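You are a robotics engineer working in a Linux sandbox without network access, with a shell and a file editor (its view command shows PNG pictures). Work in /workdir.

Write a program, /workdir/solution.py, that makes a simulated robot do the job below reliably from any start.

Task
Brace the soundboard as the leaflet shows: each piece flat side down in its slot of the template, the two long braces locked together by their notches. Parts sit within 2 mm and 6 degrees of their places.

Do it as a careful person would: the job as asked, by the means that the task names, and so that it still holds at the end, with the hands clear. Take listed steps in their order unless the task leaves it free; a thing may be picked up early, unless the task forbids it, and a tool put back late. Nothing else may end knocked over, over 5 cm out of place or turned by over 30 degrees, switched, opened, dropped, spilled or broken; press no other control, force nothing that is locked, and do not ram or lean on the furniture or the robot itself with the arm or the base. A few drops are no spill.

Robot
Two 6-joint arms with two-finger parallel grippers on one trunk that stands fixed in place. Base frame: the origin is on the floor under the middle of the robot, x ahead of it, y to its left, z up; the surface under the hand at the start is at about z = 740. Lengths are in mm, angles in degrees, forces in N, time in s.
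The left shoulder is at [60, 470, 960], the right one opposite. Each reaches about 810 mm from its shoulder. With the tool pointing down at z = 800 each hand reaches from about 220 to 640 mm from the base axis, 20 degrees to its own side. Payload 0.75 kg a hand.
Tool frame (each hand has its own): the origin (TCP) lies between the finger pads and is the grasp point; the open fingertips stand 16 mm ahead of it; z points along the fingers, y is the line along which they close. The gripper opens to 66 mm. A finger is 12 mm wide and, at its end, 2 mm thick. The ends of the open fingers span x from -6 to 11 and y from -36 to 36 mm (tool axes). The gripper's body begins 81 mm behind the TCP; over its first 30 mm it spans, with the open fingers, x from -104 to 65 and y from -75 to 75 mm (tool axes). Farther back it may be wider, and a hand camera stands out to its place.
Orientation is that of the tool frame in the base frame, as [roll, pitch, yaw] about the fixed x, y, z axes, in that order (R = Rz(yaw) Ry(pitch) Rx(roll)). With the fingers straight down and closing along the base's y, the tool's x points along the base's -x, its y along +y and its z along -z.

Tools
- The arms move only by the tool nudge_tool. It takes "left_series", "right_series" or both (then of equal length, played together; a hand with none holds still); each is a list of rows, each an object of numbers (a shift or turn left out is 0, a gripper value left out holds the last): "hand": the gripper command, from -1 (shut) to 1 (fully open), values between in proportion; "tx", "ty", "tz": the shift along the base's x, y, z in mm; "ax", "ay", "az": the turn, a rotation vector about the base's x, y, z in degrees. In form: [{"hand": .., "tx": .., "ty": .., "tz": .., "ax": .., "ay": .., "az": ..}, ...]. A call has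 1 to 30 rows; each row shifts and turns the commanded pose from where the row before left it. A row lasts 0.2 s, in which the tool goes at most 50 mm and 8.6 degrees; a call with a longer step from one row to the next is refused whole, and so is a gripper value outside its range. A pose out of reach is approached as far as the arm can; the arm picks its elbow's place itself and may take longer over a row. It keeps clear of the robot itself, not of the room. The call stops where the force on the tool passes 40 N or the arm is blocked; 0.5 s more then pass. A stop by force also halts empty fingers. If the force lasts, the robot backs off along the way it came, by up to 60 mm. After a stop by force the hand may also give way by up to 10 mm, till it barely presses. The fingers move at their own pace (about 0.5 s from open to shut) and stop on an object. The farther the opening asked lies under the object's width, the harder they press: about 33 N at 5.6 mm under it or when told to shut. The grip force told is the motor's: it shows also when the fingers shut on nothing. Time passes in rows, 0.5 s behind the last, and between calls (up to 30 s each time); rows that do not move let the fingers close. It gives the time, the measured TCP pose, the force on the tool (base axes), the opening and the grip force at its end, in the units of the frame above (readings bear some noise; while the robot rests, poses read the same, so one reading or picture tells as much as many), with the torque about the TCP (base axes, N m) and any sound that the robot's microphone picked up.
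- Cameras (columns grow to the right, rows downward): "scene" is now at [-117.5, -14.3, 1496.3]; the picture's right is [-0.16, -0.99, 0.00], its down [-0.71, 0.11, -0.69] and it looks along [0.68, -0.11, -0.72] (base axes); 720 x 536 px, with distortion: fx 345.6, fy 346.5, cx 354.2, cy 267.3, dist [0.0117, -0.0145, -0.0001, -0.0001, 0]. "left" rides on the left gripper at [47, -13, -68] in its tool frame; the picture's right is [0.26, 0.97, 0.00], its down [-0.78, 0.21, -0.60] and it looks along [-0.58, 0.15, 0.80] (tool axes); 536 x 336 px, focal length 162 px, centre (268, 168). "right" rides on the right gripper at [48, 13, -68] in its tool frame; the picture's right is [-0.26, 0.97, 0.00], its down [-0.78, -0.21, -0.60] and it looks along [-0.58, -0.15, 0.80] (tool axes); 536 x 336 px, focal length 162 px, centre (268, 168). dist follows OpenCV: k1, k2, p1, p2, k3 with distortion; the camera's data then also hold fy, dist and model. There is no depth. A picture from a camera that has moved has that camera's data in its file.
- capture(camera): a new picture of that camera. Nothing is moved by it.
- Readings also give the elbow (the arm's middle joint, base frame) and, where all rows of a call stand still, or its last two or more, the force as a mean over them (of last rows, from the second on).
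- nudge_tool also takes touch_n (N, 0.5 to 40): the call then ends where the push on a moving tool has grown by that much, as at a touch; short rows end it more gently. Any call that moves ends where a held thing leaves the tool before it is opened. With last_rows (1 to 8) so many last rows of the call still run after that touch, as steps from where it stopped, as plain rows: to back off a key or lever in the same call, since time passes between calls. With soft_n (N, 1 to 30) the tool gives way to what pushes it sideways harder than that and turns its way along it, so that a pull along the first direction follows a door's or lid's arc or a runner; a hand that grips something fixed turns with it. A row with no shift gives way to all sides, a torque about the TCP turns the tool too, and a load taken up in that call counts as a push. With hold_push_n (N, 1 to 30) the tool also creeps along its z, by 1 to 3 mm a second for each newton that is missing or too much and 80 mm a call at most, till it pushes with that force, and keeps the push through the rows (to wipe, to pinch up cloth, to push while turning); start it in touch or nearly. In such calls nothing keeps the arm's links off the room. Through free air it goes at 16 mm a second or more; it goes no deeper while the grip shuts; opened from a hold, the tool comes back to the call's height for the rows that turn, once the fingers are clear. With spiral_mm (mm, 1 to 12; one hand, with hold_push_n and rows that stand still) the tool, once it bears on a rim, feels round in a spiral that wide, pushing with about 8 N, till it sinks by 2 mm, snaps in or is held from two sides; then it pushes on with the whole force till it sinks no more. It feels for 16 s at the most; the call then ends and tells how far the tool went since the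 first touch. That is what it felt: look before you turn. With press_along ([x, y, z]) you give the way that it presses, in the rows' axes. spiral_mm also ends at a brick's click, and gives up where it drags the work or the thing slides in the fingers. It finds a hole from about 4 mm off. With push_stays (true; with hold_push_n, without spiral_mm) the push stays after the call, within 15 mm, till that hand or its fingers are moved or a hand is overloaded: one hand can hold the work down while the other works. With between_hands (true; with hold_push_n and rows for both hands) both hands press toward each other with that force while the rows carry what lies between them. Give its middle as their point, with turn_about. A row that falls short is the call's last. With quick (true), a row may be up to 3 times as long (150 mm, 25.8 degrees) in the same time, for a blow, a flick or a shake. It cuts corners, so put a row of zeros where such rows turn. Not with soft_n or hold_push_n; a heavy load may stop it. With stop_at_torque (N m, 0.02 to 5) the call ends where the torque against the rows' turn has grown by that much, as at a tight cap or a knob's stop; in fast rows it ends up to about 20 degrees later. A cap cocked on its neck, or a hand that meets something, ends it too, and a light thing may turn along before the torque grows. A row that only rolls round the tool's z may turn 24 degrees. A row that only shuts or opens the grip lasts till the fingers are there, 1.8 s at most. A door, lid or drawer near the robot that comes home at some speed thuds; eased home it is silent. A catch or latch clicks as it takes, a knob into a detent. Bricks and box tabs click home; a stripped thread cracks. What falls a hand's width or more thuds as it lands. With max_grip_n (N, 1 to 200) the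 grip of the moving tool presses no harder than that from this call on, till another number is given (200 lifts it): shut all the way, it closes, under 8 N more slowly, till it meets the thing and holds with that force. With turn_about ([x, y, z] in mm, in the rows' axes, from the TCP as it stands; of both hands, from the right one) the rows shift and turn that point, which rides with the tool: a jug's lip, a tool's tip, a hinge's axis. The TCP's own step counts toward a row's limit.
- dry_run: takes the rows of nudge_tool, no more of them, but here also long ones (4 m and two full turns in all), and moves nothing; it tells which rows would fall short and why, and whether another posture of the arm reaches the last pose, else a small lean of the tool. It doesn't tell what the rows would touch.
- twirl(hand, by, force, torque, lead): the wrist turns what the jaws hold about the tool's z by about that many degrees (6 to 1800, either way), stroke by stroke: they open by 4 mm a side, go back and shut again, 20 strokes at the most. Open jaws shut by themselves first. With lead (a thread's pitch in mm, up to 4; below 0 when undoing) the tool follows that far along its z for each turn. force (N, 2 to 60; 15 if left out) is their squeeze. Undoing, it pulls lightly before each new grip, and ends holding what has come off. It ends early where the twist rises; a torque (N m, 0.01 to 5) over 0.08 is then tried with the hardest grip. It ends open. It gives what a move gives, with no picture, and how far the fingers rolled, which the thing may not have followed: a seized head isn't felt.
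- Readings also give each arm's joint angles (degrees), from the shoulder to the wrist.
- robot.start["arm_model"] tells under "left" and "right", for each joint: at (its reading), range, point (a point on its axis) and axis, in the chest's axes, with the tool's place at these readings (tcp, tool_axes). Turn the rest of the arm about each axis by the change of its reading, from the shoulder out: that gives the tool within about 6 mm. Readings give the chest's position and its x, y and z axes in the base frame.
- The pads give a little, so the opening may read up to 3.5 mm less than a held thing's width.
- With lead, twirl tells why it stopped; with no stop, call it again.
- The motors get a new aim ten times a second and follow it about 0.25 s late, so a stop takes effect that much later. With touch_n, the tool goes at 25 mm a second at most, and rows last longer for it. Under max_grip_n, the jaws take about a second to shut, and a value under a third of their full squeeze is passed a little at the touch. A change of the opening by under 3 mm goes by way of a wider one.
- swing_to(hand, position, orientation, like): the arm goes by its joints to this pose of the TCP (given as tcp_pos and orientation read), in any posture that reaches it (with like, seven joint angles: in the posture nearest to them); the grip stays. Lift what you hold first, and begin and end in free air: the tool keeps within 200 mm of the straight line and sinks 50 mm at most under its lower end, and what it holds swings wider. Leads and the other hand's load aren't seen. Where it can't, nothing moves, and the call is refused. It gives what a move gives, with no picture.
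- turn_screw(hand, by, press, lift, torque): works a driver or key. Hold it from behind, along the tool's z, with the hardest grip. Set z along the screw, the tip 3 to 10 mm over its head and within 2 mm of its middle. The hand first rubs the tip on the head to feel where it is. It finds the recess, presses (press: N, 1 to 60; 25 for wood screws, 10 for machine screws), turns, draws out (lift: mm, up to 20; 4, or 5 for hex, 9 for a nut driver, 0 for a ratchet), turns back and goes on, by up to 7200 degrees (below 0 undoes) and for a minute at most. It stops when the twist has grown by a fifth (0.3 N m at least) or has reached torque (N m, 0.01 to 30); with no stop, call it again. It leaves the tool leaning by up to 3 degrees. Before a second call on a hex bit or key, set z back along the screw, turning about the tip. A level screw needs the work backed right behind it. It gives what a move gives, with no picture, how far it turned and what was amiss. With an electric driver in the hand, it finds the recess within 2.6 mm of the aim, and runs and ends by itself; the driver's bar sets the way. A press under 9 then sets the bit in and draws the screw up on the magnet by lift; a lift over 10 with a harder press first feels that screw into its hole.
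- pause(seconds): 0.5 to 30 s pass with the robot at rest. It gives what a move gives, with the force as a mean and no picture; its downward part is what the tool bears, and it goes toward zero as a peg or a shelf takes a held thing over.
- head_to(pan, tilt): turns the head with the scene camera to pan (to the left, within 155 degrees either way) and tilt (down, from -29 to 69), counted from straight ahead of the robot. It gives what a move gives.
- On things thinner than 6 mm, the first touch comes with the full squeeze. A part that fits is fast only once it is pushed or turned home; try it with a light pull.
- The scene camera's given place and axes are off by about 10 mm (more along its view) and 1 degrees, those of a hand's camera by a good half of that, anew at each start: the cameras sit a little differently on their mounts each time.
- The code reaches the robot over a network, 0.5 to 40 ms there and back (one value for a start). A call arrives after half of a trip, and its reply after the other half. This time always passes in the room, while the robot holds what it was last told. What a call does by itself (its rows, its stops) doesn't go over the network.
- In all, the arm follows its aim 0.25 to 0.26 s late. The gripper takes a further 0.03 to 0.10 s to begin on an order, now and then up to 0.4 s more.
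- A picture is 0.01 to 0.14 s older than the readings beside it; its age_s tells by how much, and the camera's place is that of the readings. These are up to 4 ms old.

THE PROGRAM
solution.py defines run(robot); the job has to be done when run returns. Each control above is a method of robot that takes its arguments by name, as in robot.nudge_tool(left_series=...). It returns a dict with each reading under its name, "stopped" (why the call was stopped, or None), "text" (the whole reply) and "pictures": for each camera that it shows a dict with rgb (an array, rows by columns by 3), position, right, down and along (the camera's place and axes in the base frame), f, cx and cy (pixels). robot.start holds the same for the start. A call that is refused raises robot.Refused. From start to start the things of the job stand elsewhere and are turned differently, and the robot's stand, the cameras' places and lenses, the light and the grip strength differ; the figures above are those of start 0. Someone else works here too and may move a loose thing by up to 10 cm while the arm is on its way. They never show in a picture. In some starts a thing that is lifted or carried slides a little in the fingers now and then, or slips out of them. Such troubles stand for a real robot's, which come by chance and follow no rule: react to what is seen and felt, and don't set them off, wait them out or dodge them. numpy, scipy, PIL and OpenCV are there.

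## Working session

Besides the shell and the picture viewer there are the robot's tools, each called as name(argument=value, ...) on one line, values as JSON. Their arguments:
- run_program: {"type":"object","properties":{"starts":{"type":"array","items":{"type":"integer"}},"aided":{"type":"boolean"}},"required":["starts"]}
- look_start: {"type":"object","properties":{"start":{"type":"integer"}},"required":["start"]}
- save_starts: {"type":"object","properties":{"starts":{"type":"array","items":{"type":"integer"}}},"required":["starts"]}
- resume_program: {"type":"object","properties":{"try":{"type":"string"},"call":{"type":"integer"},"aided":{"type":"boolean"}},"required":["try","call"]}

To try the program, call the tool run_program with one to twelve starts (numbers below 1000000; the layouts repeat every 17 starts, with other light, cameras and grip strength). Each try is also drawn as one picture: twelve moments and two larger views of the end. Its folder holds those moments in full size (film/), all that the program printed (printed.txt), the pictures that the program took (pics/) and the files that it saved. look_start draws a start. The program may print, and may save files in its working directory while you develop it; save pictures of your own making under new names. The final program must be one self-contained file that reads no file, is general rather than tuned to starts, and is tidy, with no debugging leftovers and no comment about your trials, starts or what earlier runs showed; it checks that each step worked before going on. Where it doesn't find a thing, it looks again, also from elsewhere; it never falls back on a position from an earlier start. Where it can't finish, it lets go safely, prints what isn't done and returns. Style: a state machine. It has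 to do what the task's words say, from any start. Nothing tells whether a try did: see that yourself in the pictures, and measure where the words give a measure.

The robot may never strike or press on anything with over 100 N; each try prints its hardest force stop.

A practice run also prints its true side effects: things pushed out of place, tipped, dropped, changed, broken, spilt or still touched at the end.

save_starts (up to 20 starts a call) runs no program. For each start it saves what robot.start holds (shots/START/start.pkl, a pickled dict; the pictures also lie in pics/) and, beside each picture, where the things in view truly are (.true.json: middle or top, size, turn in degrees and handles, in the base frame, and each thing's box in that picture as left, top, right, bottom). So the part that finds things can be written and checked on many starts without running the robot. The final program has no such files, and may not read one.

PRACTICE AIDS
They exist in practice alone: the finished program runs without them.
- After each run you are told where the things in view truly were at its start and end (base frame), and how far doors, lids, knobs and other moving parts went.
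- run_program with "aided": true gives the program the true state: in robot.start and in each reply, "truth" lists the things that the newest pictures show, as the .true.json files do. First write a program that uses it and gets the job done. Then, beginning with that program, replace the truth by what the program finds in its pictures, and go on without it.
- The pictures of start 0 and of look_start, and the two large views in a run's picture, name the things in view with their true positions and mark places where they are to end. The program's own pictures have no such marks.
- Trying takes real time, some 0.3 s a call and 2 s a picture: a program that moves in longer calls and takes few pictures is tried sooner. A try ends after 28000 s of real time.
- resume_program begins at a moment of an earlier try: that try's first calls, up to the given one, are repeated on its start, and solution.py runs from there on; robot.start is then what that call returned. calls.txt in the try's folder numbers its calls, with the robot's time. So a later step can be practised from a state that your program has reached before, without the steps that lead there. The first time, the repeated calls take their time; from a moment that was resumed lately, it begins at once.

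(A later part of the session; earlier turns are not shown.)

View /workdir/tmp/sheet0.png

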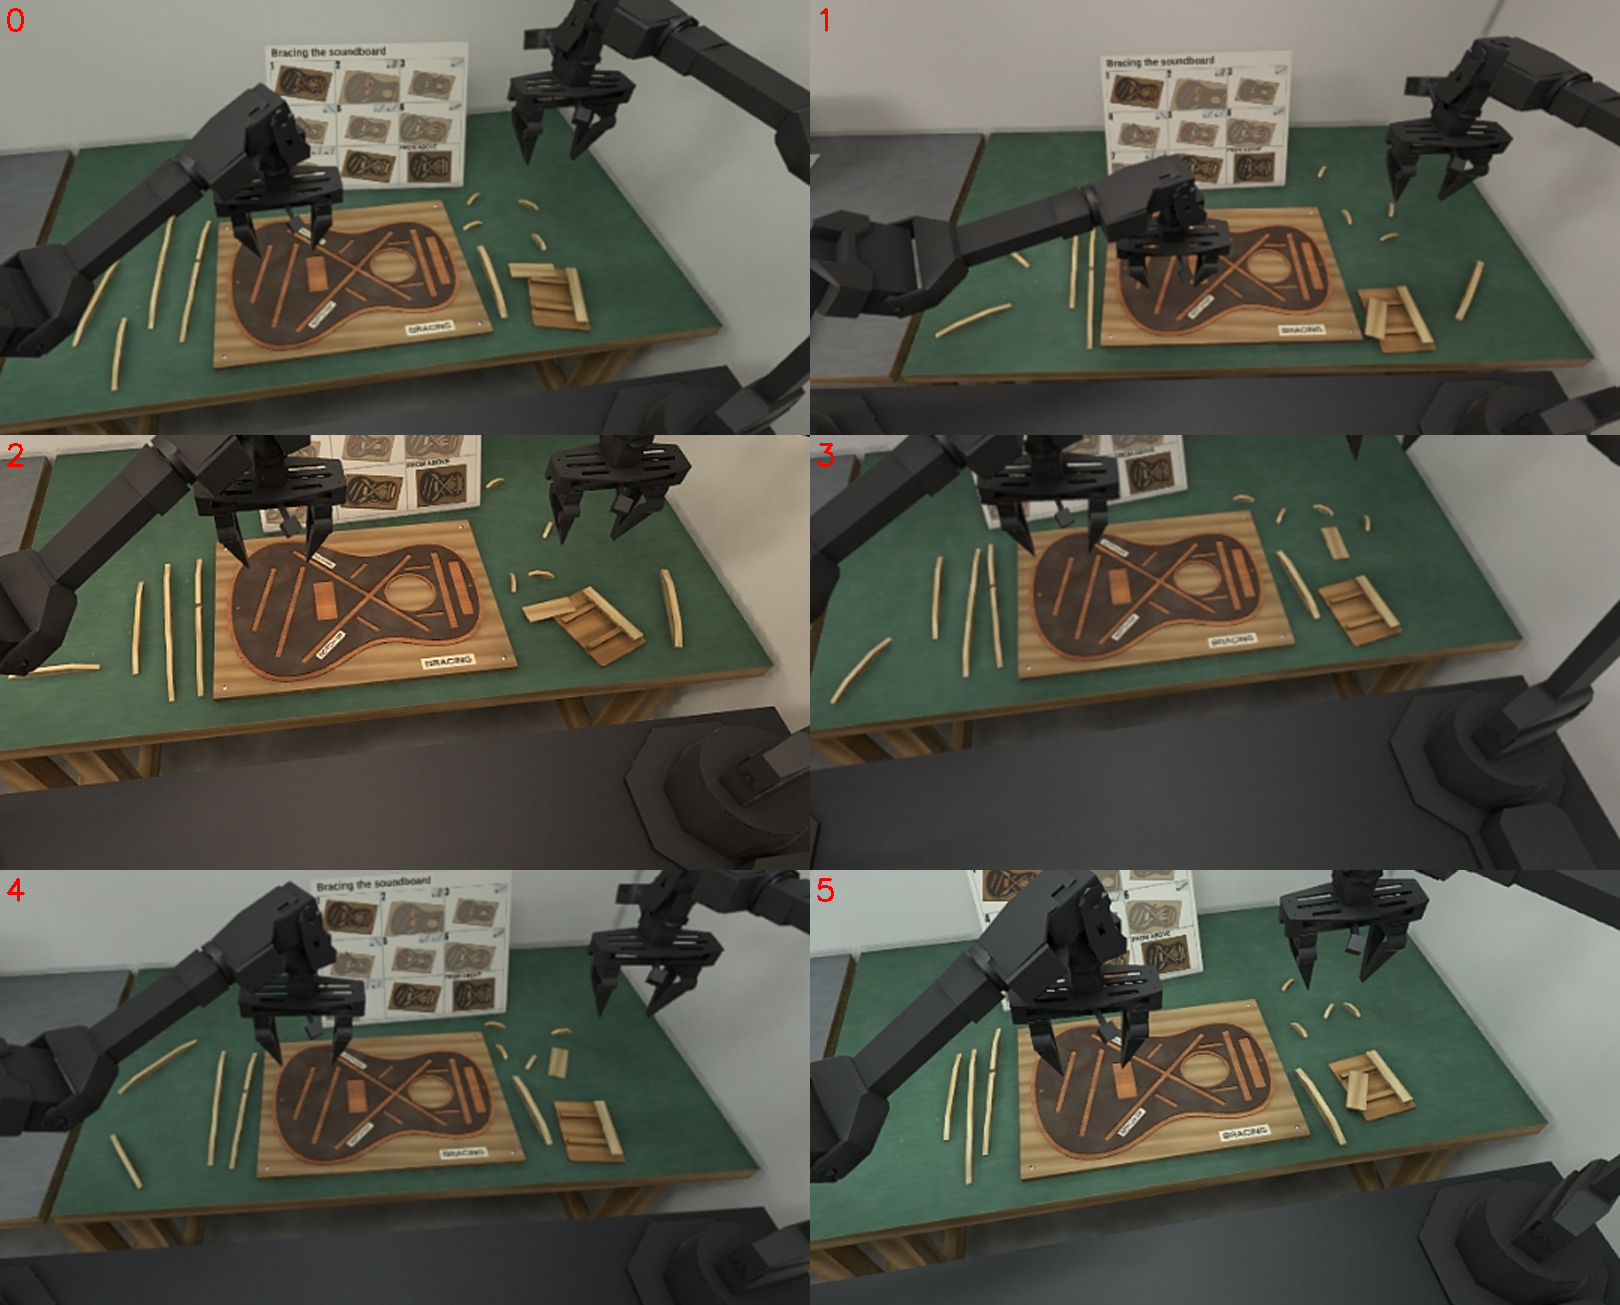

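```bash
cd /workdir; cat > tmp/base.py <<'E'
import numpy as np, cv2, pickle, time
from scipy.spatial.transform import Rotation as Rot
def rpy(o): return Rot.from_euler('xyz',o,degrees=True).as_matrix()
def down(yaw=0,pitch=0):
    return Rot.from_euler('z',yaw,degrees=True).as_matrix()@Rot.from_euler('y',-pitch,degrees=True).as_matrix()@np.diag([-1.,1,-1])
class B:
    def __init__(s,robot):
        s.r=robot; s.last=robot.start; s.log=[]
    def pose(s,h): return np.array(s.last[h+'_tcp_pos'],float), rpy(s.last[h+'_orientation'])
    def call(s,name,**k):
        r=getattr(s.r,name)(**k)
        if 'left_tcp_pos' in r: s.last=r
        return r
    def go(s,h,p,R,hand=None,step=30,settle=2,**k):
        p0,R0=s.pose(h)
        d=np.array(p,float)-p0; w=Rot.from_matrix(R@R0.T).as_rotvec(degrees=True)
        n=int(max(1,np.ceil(np.linalg.norm(d)/step),np.ceil(np.linalg.norm(w)/8)))
        row=dict(zip(['tx','ty','tz','ax','ay','az'],map(float,np.r_[d,w]/n)))
        if hand is not None: row['hand']=hand
        rows=[row]*n+[{'tx':0}]*settle
        while rows:
            r=s.call('nudge_tool',**{h+'_series':rows[:30]},**k); rows=rows[30:]
        p1,R1=s.pose(h)
        print(h,'go',np.round(p,1),'err',np.round(p1-p,1),np.round(Rot.from_matrix(R1@R.T).as_rotvec(degrees=True),1),r['stopped'],'F',r[h+'_contact_force'],'t',r['clock'],list(r.get('pictures',{})))
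        return r
    def cap(s,c,name):
        r=s.r.capture(camera=c); 
        s.log.append(dict(name=name,cam=c,pic=r['pictures'][c],state={k:v for k,v in s.last.items() if k!='pictures'},reply={k:v for k,v in r.items() if k!='pictures'}))
        cv2.imwrite(name+'.png',r['pictures'][c]['rgb'][:,:,::-1])
        return r
    def save(s): pickle.dump(s.log,open('log.pkl','wb'))
E
cat tmp/base.py > solution.py; cat >> solution.py <<'E'
def run(robot):
    b=B(robot)
    print([m for m in dir(robot) if not m.startswith('_')])
    r=b.go('left',[300,400,1050],down(0)); print(r['text'])
    r=b.cap('scene','s0'); print(r['text'], r.keys())
    b.go('right',[450,-150,950],down(0))
    b.go('right',[450,-150,950],down(0))
    b.cap('right','r0')
    b.go('right',[600,-150,930],down(0,50),hand=1)
    b.cap('right','r1')
    b.go('right',[680,-150,930],down(0,60))
    b.cap('right','r2'); b.cap('scene','s1')
    b.save()
E
```

```text
(no output)
```

run_program(starts=[0], aided=true)

```text
start 0: the program ran to its end; ended at 12 s after 10 calls; force stops 0; side effects: none; picture: runs/003_start0/film.png
truly, at the start (base frame, mm): notched long brace middle [539.0, 185.0, 748.0], turned -7.0 degrees; lapped long brace middle [576.0, 250.0, 748.0], turned 177.0 degrees; thick cross bar middle [444.0, -362.0, 748.0], turned -4.0 degrees; long tone bar middle [509.0, 359.0, 746.0], turned -13.0 degrees; short tone bar middle [390.0, 303.0, 746.0], turned 2.0 degrees; finger brace middle [667.0, -399.0, 745.0], turned 130.0 degrees; finger brace middle [588.0, -372.0, 745.0], turned -75.0 degrees; finger brace middle [525.0, -488.0, 745.0], turned -170.0 degrees; finger brace middle [630.0, -508.0, 745.0], turned 44.0 degrees; bridge plate middle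 [452.0, -444.0, 748.0], turned -99.0 degrees; flat neck brace middle [381.0, -496.0, 757.0], turned -16.0 degrees; ribbed rest middle [390.0, -466.0, 747.0], turned -106.0 degrees
truly, at the end (base frame, mm): notched long brace middle [539.0, 185.0, 748.0], turned -7.0 degrees; lapped long brace middle [576.0, 250.0, 748.0], turned 177.0 degrees; thick cross bar middle [444.0, -362.0, 748.0], turned -4.0 degrees; long tone bar middle [509.0, 359.0, 746.0], turned -13.0 degrees; short tone bar middle [390.0, 303.0, 746.0], turned 2.0 degrees; finger brace middle [667.0, -399.0, 745.0], turned 130.0 degrees; finger brace middle [588.0, -372.0, 745.0], turned -75.0 degrees; finger brace middle [525.0, -488.0, 745.0], turned -170.0 degrees; finger brace middle [630.0, -508.0, 745.0], turned 44.0 degrees; bridge plate middle [452.0, -444.0, 748.0], turned -99.0 degrees; flat neck brace middle [381.0, -496.0, 757.0], turned -16.0 degrees; leaflet middle [829.0, -190.0, 873.0], turned -97.0 degrees; silver pickup middle [378.0, 718.0, 751.0], turned -90.0 degrees
['Refused', 'start']
left go [ 300  400 1050] err [ 1.2  1.  10.1] [-0.8  0.1  0.3] None F [5.3, -2.3, 2.5] t 3.8 []
clock: 3.8
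left_tcp_pos: [301.2, 401.0, 1060.1]
left_orientation: [-179.2, -0.1, -179.7]
left_contact_force: [5.3, -2.3, 2.5]
left_mean force: [4.18, -1.49, 2.54]
left_ft_torque: [0.0, -0.1, 0.08]
left_opening: 66.2
left_grasp_force: 0.0
left_joint angles: [15.3, -20.5, 0.0, 110.9, 0.9, 89.5, 15.5]
left_elbow: [11.2, 483.1, 1261.8]
right_tcp_pos: [404.4, -365.7, 1073.8]
right_orientation: [-179.6, -1.1, -179.9]
right_contact_force: [0.1, 1.0, 0.6]
right_mean force: [0.88, 0.43, 0.27]
right_ft_torque: [0.04, -0.05, 0.01]
right_opening: 65.9
right_grasp_force: 0.1
right_joint angles: [16.9, 0.9, 0.0, 86.3, -0.1, 94.0, 16.7]
right_elbow: [124.1, -450.2, 1258.5]
left joints allow a turn about the tool's z of: [190.0, -160.0]
chest position: [-0.1, 0.2, 960.0]
chest axes: [[1.0, 0.0, 0.0], [0.0, 1.0, 0.0], [0.0, 0.0, 1.0]]
head pan, tilt: [-9.1, 46.3]
taken dict_keys(['stopped', 'text', 'taken', 'truth', 'pictures'])
right go [ 450 -150  950] err [-0.5 -0.8 -2.2] [-0.3 -0.2  0.1] None F [0.2, 0.9, 0.5] t 6.6 []
right go [ 450 -150  950] err [-1.6 -0.8 -0.8] [-0.4  0.2  0.1] None F [-7.6, -5.9, -1.7] t 7.7 []
right go [ 600 -150  930] err [0.7 2.9 2.6] [ 0.1 -0.3  0.7] None F [0.2, 1.1, 3.6] t 10.0 []
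right go [ 680 -150  930] err [-2.5 -2.3 -9.1] [-0.4  0.7  0.3] None F [-7.6, -5.9, 1.8] t 11.6 []
```

```bash
cd /workdir; ls -R runs/003_start0; cat runs/003_start0/calls.txt | cut -c1-200; cd runs/003_start0; python3 -c "
import cv2,numpy as np,glob
a=[cv2.resize(cv2.imread(glob.glob('**/%s.png'%n,recursive=True)[0]),None,fx=1.5,fy=1.5,interpolation=cv2.INTER_CUBIC) for n in ['r0','r1','r2']]
a=[a[0]]+[x[::-1,::-1] for x in a[1:]]
a.append(cv2.resize(cv2.imread(glob.glob('**/s1.png',recursive=True)[0]),a[0].shape[1::-1]))
cv2.imwrite('/workdir/tmp/v.png',np.vstack([np.hstack(a[:2]),np.hstack(a[2:])]))"
```

```text
runs/003_start0:
calls.txt
film
film.png
log.pkl
pics
printed.txt
r0.png
r1.png
r2.png
s0.png
s1.png
solution.py

runs/003_start0/film:
00_0s.png
01_0s.png
02_4s.png
03_4s.png
04_4s.png
05_10s.png
06_10s.png
07_12s.png
08_12s.png
09_12s.png
10_12s.png
11_12s.png

runs/003_start0/pics:
000_left.json
000_left.png
000_right.json
000_right.png
000_scene.json
000_scene.png
002_scene.json
002_scene.png
005_right.json
005_right.png
008_right.json
008_right.png
010_right.json
010_right.png
011_scene.json
011_scene.png
1 3.8 s nudge_tool
2 3.8 s capture
3 6.6 s nudge_tool
4 7.7 s nudge_tool
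5 7.7 s capture
6 10.0 s nudge_tool
7 10.0 s capture
8 11.6 s nudge_tool
9 11.6 s capture
10 11.6 s capture
```

View /workdir/tmp/v.png

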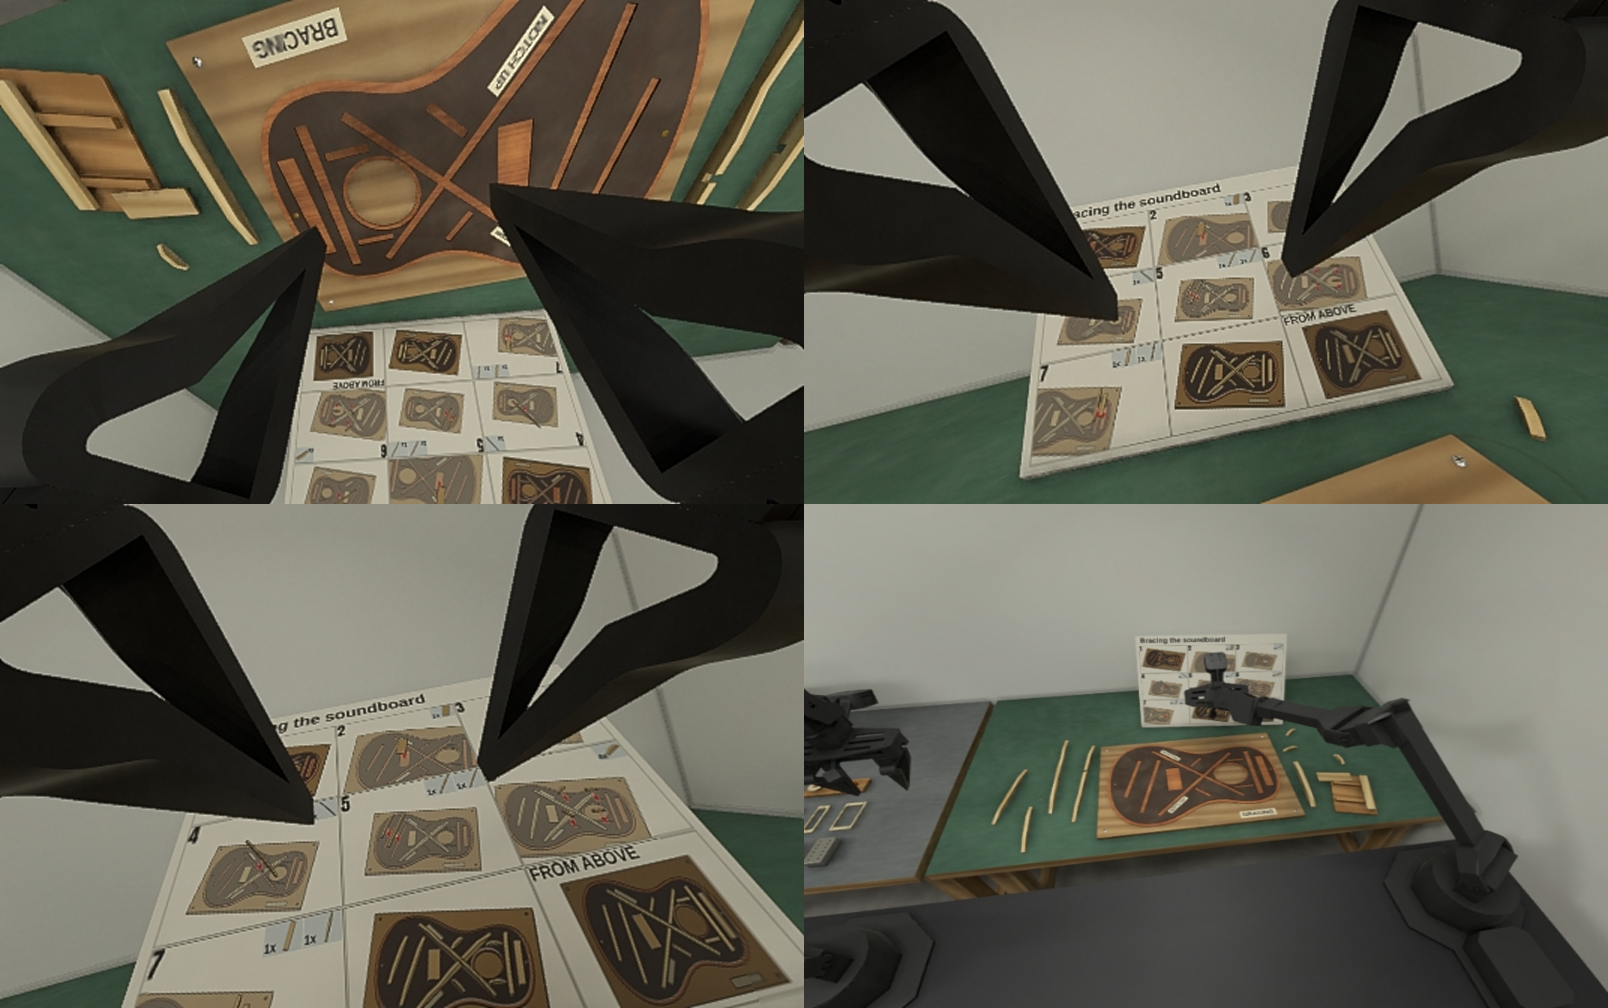

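View /workdir/runs/003_start0/film.png

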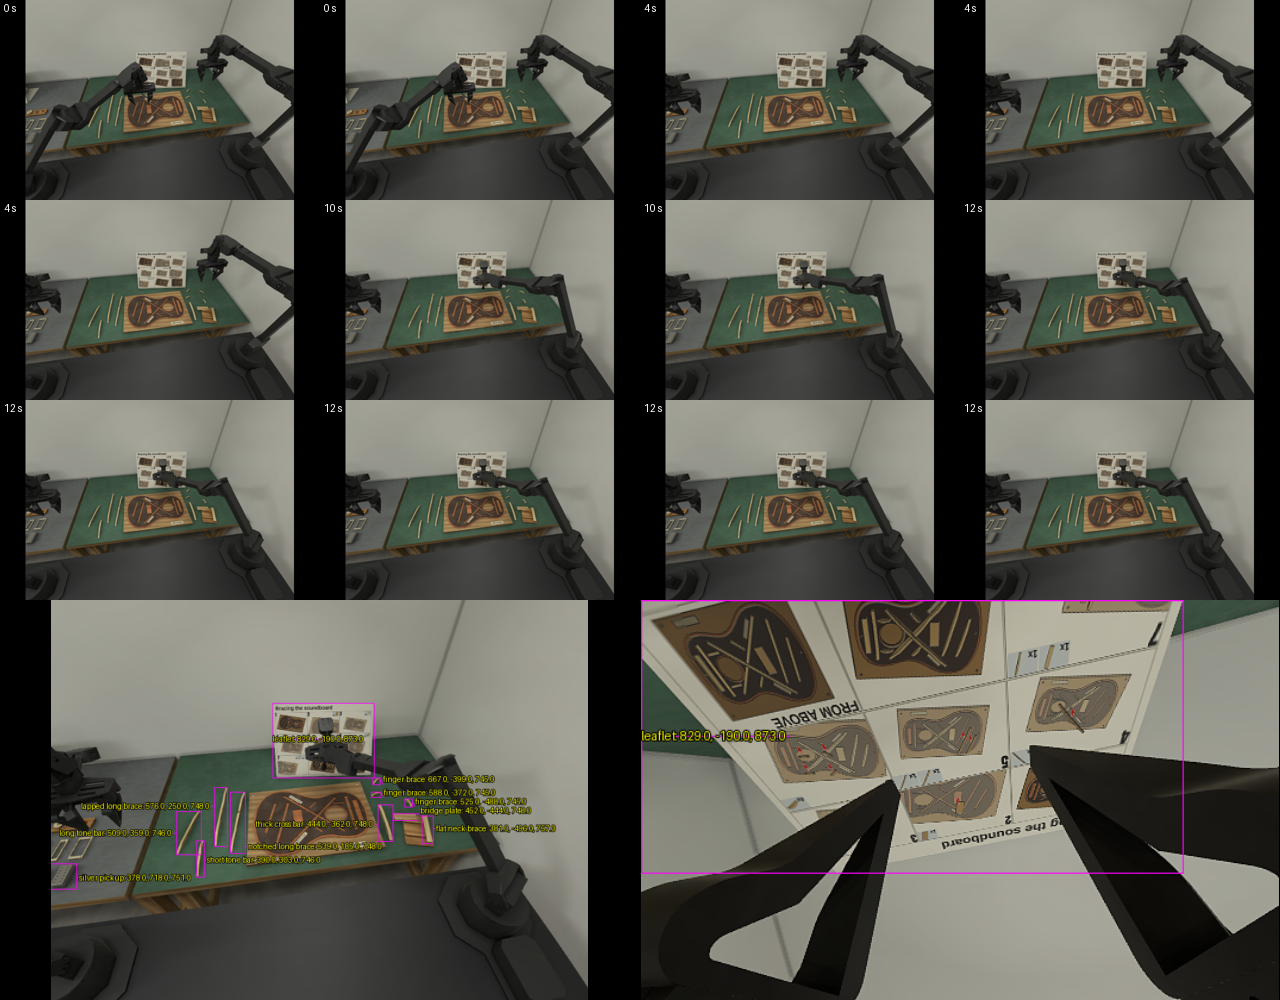

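```bash
cd /workdir; cat tmp/base.py > solution.py; cat >> solution.py <<'E'
def run(robot):
    b=B(robot)
    b.go('left',[300,400,1050],down(0))
    b.go('right',[550,-150,1000],down(0,30),hand=-1)
    i=0
    for z,x in((1000,790),(915,765),(850,745)):
        for y in ((-90,-190,-290) if z!=915 else (-290,-190,-90)):
            b.go('right',[x+(y+190)*0.12,y,z+10],down(8,50))
            b.cap('right','l%d'%i); i+=1
    b.go('right',[600,-250,950],down(0,20),hand=1)
    i=0
    for p,yaw,pit in [([560,-220,860],0,-15),([480,-220,840],0,-15),([480,-120,840],0,-15),([560,-100,860],0,-15),([520,-120,930],0,-25),([500,-130,810],45,0),([480,-200,800],90,0),([430,-160,800],0,0),([520,-180,790],-30,0),
       ([440,-362,830],0,0),([444,-362,780],-4,0),([444,-352,790],80,0),([430,-470,830],0,-10),([430,-470,800],60,0),([525,-488,790],0,0),([525,-488,762],10,0),([525,-488,775],100,0)]:
        b.go('right',p,down(yaw,pit)); b.cap('right','r%d'%i); i+=1
    b.go('right',[400,-450,950],down(0))
    i=0
    for p,yaw,pit in [([520,20,860],0,-15),([450,20,830],0,-10),([500,0,800],-45,0),([470,-50,810],-90,0),([560,-20,800],0,0),([520,-60,900],-30,-20),
       ([540,190,850],0,0),([540,185,785],-7,0),([540,200,790],-90,0),([600,260,790],-90,0),([580,230,785],90,0),([510,350,800],-100,0),([390,300,790],-90,0),([390,303,775],0,0)]:
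        b.go('left',p,down(yaw,pit)); b.cap('left','q%d'%i); i+=1
    b.go('left',[350,400,950],down(0))
    b.cap('scene','s')
    b.save()
E
```

```text
(no output)
```

run_program(starts=[0], aided=true)

```text
start 0: the program ran to its end; ended at 92 s after 86 calls; force stops 0; side effects: none; picture: runs/004_start0/film.png
truly, at the start (base frame, mm): notched long brace middle [539.0, 185.0, 748.0], turned -7.0 degrees; lapped long brace middle [576.0, 250.0, 748.0], turned 177.0 degrees; thick cross bar middle [444.0, -362.0, 748.0], turned -4.0 degrees; long tone bar middle [509.0, 359.0, 746.0], turned -13.0 degrees; short tone bar middle [390.0, 303.0, 746.0], turned 2.0 degrees; finger brace middle [667.0, -399.0, 745.0], turned 130.0 degrees; finger brace middle [588.0, -372.0, 745.0], turned -75.0 degrees; finger brace middle [525.0, -488.0, 745.0], turned -170.0 degrees; finger brace middle [630.0, -508.0, 745.0], turned 44.0 degrees; bridge plate middle [452.0, -444.0, 748.0], turned -99.0 degrees; flat neck brace middle [381.0, -496.0, 757.0], turned -16.0 degrees; ribbed rest middle [390.0, -466.0, 747.0], turned -106.0 degrees
truly, at the end (base frame, mm): notched long brace middle [539.0, 185.0, 748.0], turned -7.0 degrees; lapped long brace middle [575.0, 252.0, 748.0], turned 178.0 degrees; thick cross bar middle [444.0, -362.0, 748.0], turned -4.0 degrees; long tone bar middle [509.0, 359.0, 746.0], turned -13.0 degrees; short tone bar middle [390.0, 303.0, 746.0], turned 2.0 degrees; finger brace middle [667.0, -399.0, 745.0], turned 130.0 degrees; finger brace middle [588.0, -372.0, 745.0], turned -75.0 degrees; finger brace middle [525.0, -488.0, 745.0], turned -170.0 degrees; finger brace middle [630.0, -508.0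, 745.0], turned 44.0 degrees; bridge plate middle [452.0, -444.0, 748.0], turned -99.0 degrees; flat neck brace middle [381.0, -496.0, 757.0], turned -16.0 degrees; ribbed rest middle [390.0, -466.0, 747.0], turned -106.0 degrees; silver pickup middle [378.0, 718.0, 751.0], turned -90.0 degrees; wide pickup ring middle [490.0, 718.0, 743.0], turned -90.0 degrees; slim white pickup middle [378.0, 790.0, 751.0], turned -90.0 degrees
 err [ 2.9 -3.4  2.5] [-3.   0.3  0.3] None F [5.6, 4.2, -2.7] t 35.0 []
right go [ 520 -180  790] err [-3.9  3.   6.4] [-0.7 -0.6  0.5] None F [-7.9, -4.6, 1.2] t 36.8 []
right go [ 440 -362  830] err [ 2.3  2.2 -1. ] [ 0.8  0.8 -0.8] None F [6.1, 1.8, -1.5] t 39.1 []
right go [ 444 -362  780] err [2.3 0.4 8.3] [ 0.4 -1.   0.4] None F [1.9, 0.5, 2.6] t 40.5 []
right go [ 444 -352  790] err [-3.9 -3.3 -2.4] [ 0.1  1.  -0.8] None F [-4.9, -1.5, 0.8] t 43.6 []
right go [ 430 -470  830] err [-2.8  4.3 -7.8] [-0.9  1.8  1.5] None F [-1.4, -0.4, -3.1] t 46.6 []
right go [ 430 -470  800] err [4.6 1.  2.3] [ 2.2  0.7 -1. ] None F [5.3, 0.3, -2.1] t 49.1 []
right go [ 525 -488  790] err [-3.4 -0.4  2.7] [-1.3  0.6  1. ] None F [-7.2, 0.4, 1.7] t 51.6 []
right go [ 525 -488  762] err [ 0.2  0.5 -0.3] [ 0.  -0.1 -1. ] None F [-4.4, 0.8, 1.4] t 53.0 []
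right go [ 525 -488  775] err [-2.   0.6 -6.2] [1.3 2.1 0.2] None F [-2.8, 0.0, -0.9] t 56.4 []
right go [ 400 -450  950] err [ 9.1 -3.7  3.3] [-1.8  1.9  0. ] None F [5.1, -0.2, 0.0] t 59.9 []
left go [520  20 860] err [-42.5  75.9  34.2] [ 0.1 -3.5  0.1] None F [-6.1, 4.4, -0.2] t 63.5 []
left go [450  20 830] err [18.1 59.1 44.7] [ 0.4  1.6 -0.2] None F [-3.4, 2.8, 1.1] t 64.5 []
left go [500   0 800] err [-30.9  79.   63.7] [ 5.2 10.7 44.8] None F [5.3, -5.5, -2.7] t 65.4 []
left go [470 -50 810] err [ -3.2 126.   50.7] [ 9.3  8.6 85.6] None F [5.7, -3.8, -1.2] t 66.1 []
left go [560 -20 800] err [-92.1  95.   68.7] [ 0.1 10.7 -4.3] None F [-4.1, 4.8, 0.5] t 66.9 []
left go [520 -60 900] err [-52.1 134.9 -31.4] [-3.  -8.9 25.6] None F [-3.3, 2.6, 0.6] t 67.6 []
left go [540 190 850] err [ -4.3   0.2 -11.7] [ 0.3  1.2 -0. ] None F [10.6, -7.1, -0.3] t 69.6 []
left go [540 185 785] err [ 2.7 -0.6 17.1] [-1.1 -1.6  0.4] None F [0.5, -0.9, 1.2] t 71.0 []
left go [540 200 790] err [-1.8 -3.1 -1.3] [-0.2  1.3 -0.8] None F [-1.7, 0.0, 1.9] t 74.1 []
left go [600 260 790] err [-2.4  1.8 -1.4] [-0.   0.7  0.4] None F [-12.3, 5.0, 1.7] t 75.7 []
left go [580 230 785] err [ 2.7  1.7 -1.8] [ 0.9  2.9 -0.5] None F [-1.8, 0.8, 1.6] t 81.2 []
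left go [510 350 800] err [ 41.9 -72.8 -19.3] [  -3.1    3.1 -105.9] None F [10.6, -3.8, -2.5] t 83.5 []
left go [390 300 790] err [160.8 -22.2  -9.5] [  -3.5    2.9 -115.9] None F [10.8, -4.2, -3.3] t 84.3 []
left go [390 303 775] err [4.2 3.  8.9] [0.7 3.7 1.4] None F [5.4, -1.8, -3.4] t 89.2 []
left go [350 400 950] err [-2.7 -3.2 -0.4] [-0.1  0.8 -0.4] None F [0.2, -0.5, -4.3] t 91.6 []
```

```bash
cd /workdir; cat > tmp/mont.py <<'E'
import cv2,numpy as np,sys
def mont(files,out,cols=3,scale=1.0,flip=False,crop=None):
    a=[]
    for f in files:
        im=cv2.imread(f) if isinstance(f,str) else f
        if crop: im=im[crop[1]:crop[3],crop[0]:crop[2]]
        if flip: im=im[::-1,::-1]
        im=cv2.resize(im,None,fx=scale,fy=scale,interpolation=cv2.INTER_CUBIC if scale>=1 else cv2.INTER_AREA)
        if isinstance(f,str): cv2.putText(im,f.split('/')[-1][:-4],(3,16),0,.6,(0,0,255),2)
        a.append(im)
    H=max(x.shape[0] for x in a); W=max(x.shape[1] for x in a)
    a=[cv2.copyMakeBorder(x,0,H-x.shape[0],0,W-x.shape[1],0) for x in a]
    while len(a)%cols: a.append(a[0]*0)
    cv2.imwrite(out,np.vstack([np.hstack(a[i:i+cols]) for i in range(0,len(a),cols)]))
E
cd tmp; python3 -c "
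from mont import *
mont(['../runs/004_start0/l%d.png'%i for i in range(9)],'v.png',flip=True)"
```

```text
(no output)
```

View /workdir/tmp/v.png

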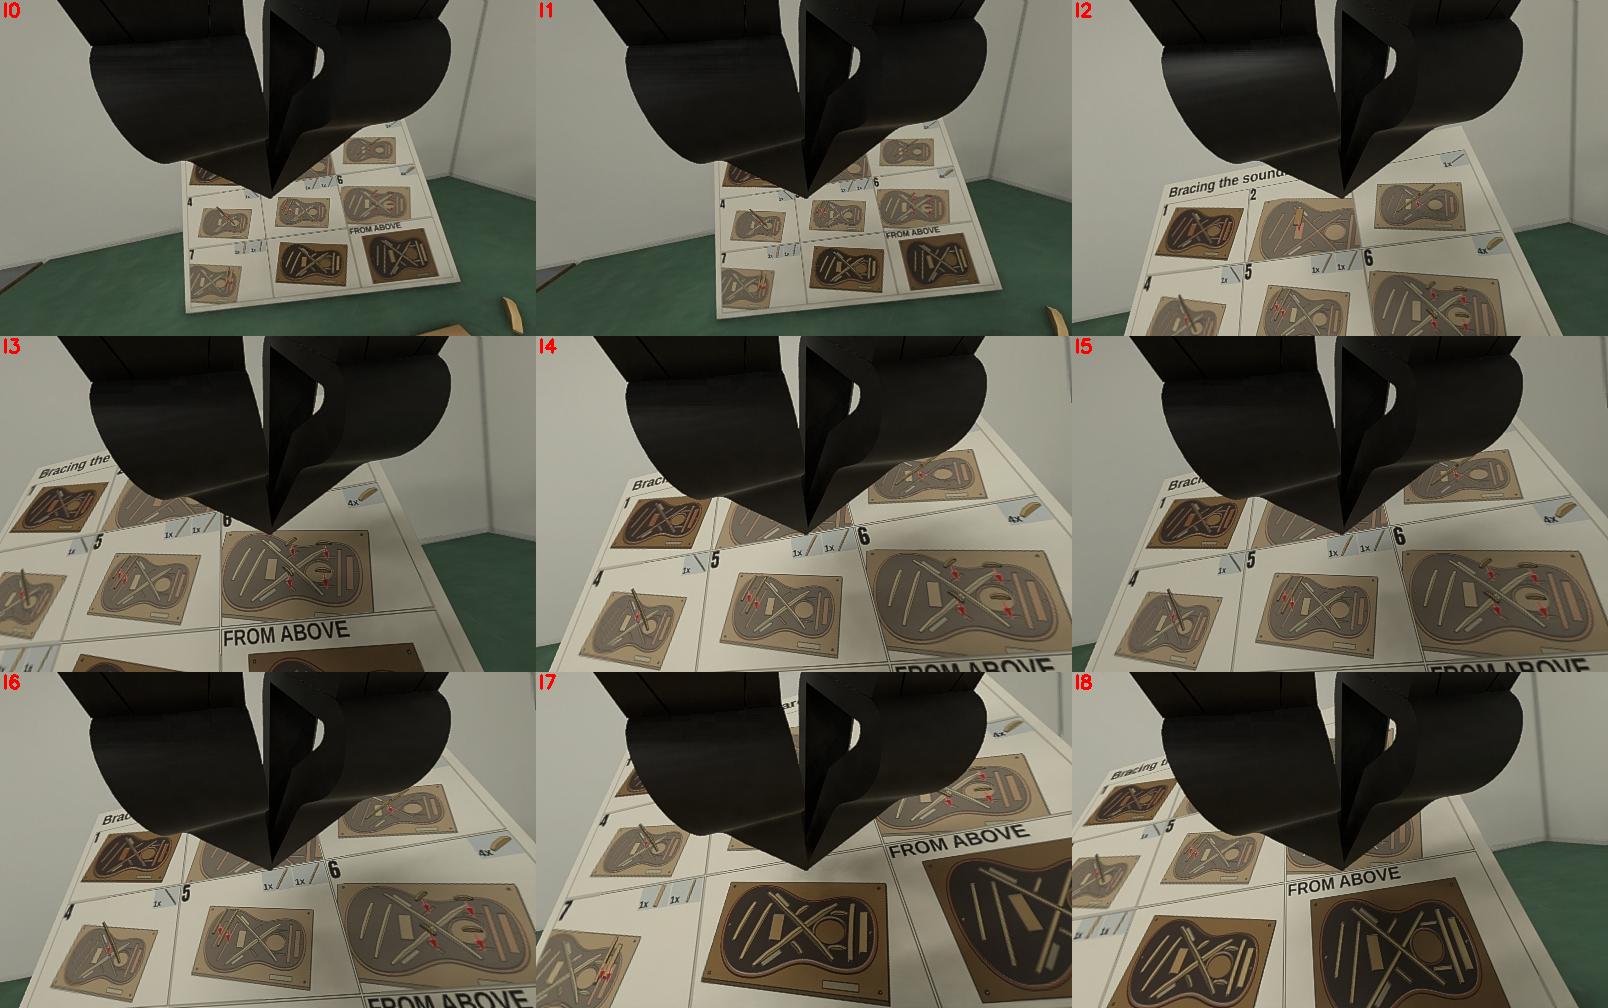

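```bash
cd /workdir/tmp; python3 -c "
from mont import *
mont(['../runs/004_start0/r%d.png'%i for i in [0,1,2,3,5,6,7,8,10,11,12,13,14,15,16]],'v.png',flip=True)
mont(['../runs/004_start0/q%d.png'%i for i in [0,3,6,7,8,9,10,11,13]],'v2.png',flip=True)"; head -22 ../runs/004_start0/printed.txt
```

```text
left go [ 300  400 1050] err [ 1.2  1.  10.1] [-0.8  0.1  0.3] None F [5.3, -2.3, 2.5] t 3.8 []
right go [ 550 -150 1000] err [-1.  -2.6 -5.9] [-0.8  0.3  0.4] None F [-6.0, -4.2, -1.4] t 6.7 []
right go [ 802.  -90. 1010.] err [-159.2  -34.8  -11.9] [-0.9 12.7 -5. ] None F [-5.1, -3.0, -0.1] t 8.2 []
right go [ 790. -190. 1010.] err [-141.    60.5  -13.8] [-1.2 12.1 -4.7] None F [-3.6, -1.3, 1.0] t 8.9 []
right go [ 778. -290. 1010.] err [-35.7  44.8  -5.8] [ 0.2  3.8 -1.3] None F [-6.8, -2.0, -0.3] t 10.7 []
right go [ 753. -290.  925.] err [ -4.4  -0.8 -16.5] [-0.4  0.8  0.4] None F [10.4, 2.5, -1.7] t 12.4 []
right go [ 765. -190.  925.] err [ -3.9 -21.4  11.4] [ 0.2 -0.8 -0. ] None F [-3.7, -2.0, 1.6] t 13.8 []
right go [777. -90. 925.] err [ -15.9 -121.6   11.5] [ 0.2 -0.8 -0. ] None F [-2.5, -1.4, 1.7] t 14.5 []
right go [757. -90. 860.] err [   2.7 -115.3   75.7] [ 0.1 -1.2  0. ] None F [-0.9, -0.4, 1.9] t 15.3 []
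right go [ 745. -190.  860.] err [ -2.6   0.7 -14.1] [-0.1  1.1 -0.2] None F [11.4, 5.4, -2.0] t 16.8 []
right go [ 733. -290.  860.] err [-1.2  2.6 -4.6] [0.3 0.4 0.1] None F [11.2, 4.6, -3.5] t 18.6 []
right go [ 600 -250  950] err [ 3.6 -2.6  2. ] [-1.3 -0.1  0.2] None F [3.1, 1.0, -3.4] t 20.7 []
right go [ 560 -220  860] err [-0.7  1.4 23.3] [ 0.5 -3.7 -0.4] None F [-6.9, -1.8, 1.2] t 22.2 []
right go [ 480 -220  840] err [ 1.2 -4.4 -7.5] [-0.3  0.3 -0.8] None F [9.5, 4.4, -1.5] t 24.1 []
right go [ 480 -120  840] err [1.5 0.7 6.4] [ 0.2 -0.7  0.2] None F [0.8, 0.5, 0.2] t 25.8 []
right go [ 560 -100  860] err [-67.1 -14.9 -11.2] [ 0.3 -0.6  0.6] None F [-7.1, -4.8, 0.6] t 26.6 []
right go [ 520 -120  930] err [-26.7   5.4 -81.2] [  0.3 -10.7   0.6] None F [-0.5, -0.9, 0.9] t 27.4 []
right go [ 500 -130  810] err [-0.3 -4.8 -9.3] [-0.4  2.  -0.7] None F [9.4, 6.7, -2.8] t 29.5 []
right go [ 480 -200  800] err [-1.7  4.   3.1] [1.3 1.7 0.4] None F [7.6, 6.2, -3.5] t 31.7 []
right go [ 430 -160  800] err [ 2.9 -3.4  2.5] [-3.   0.3  0.3] None F [5.6, 4.2, -2.7] t 35.0 []
right go [ 520 -180  790] err [-3.9  3.   6.4] [-0.7 -0.6  0.5] None F [-7.9, -4.6, 1.2] t 36.8 []
right go [ 440 -362  830] err [ 2.3  2.2 -1. ] [ 0.8  0.8 -0.8] None F [6.1, 1.8, -1.5] t 39.1 []
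```

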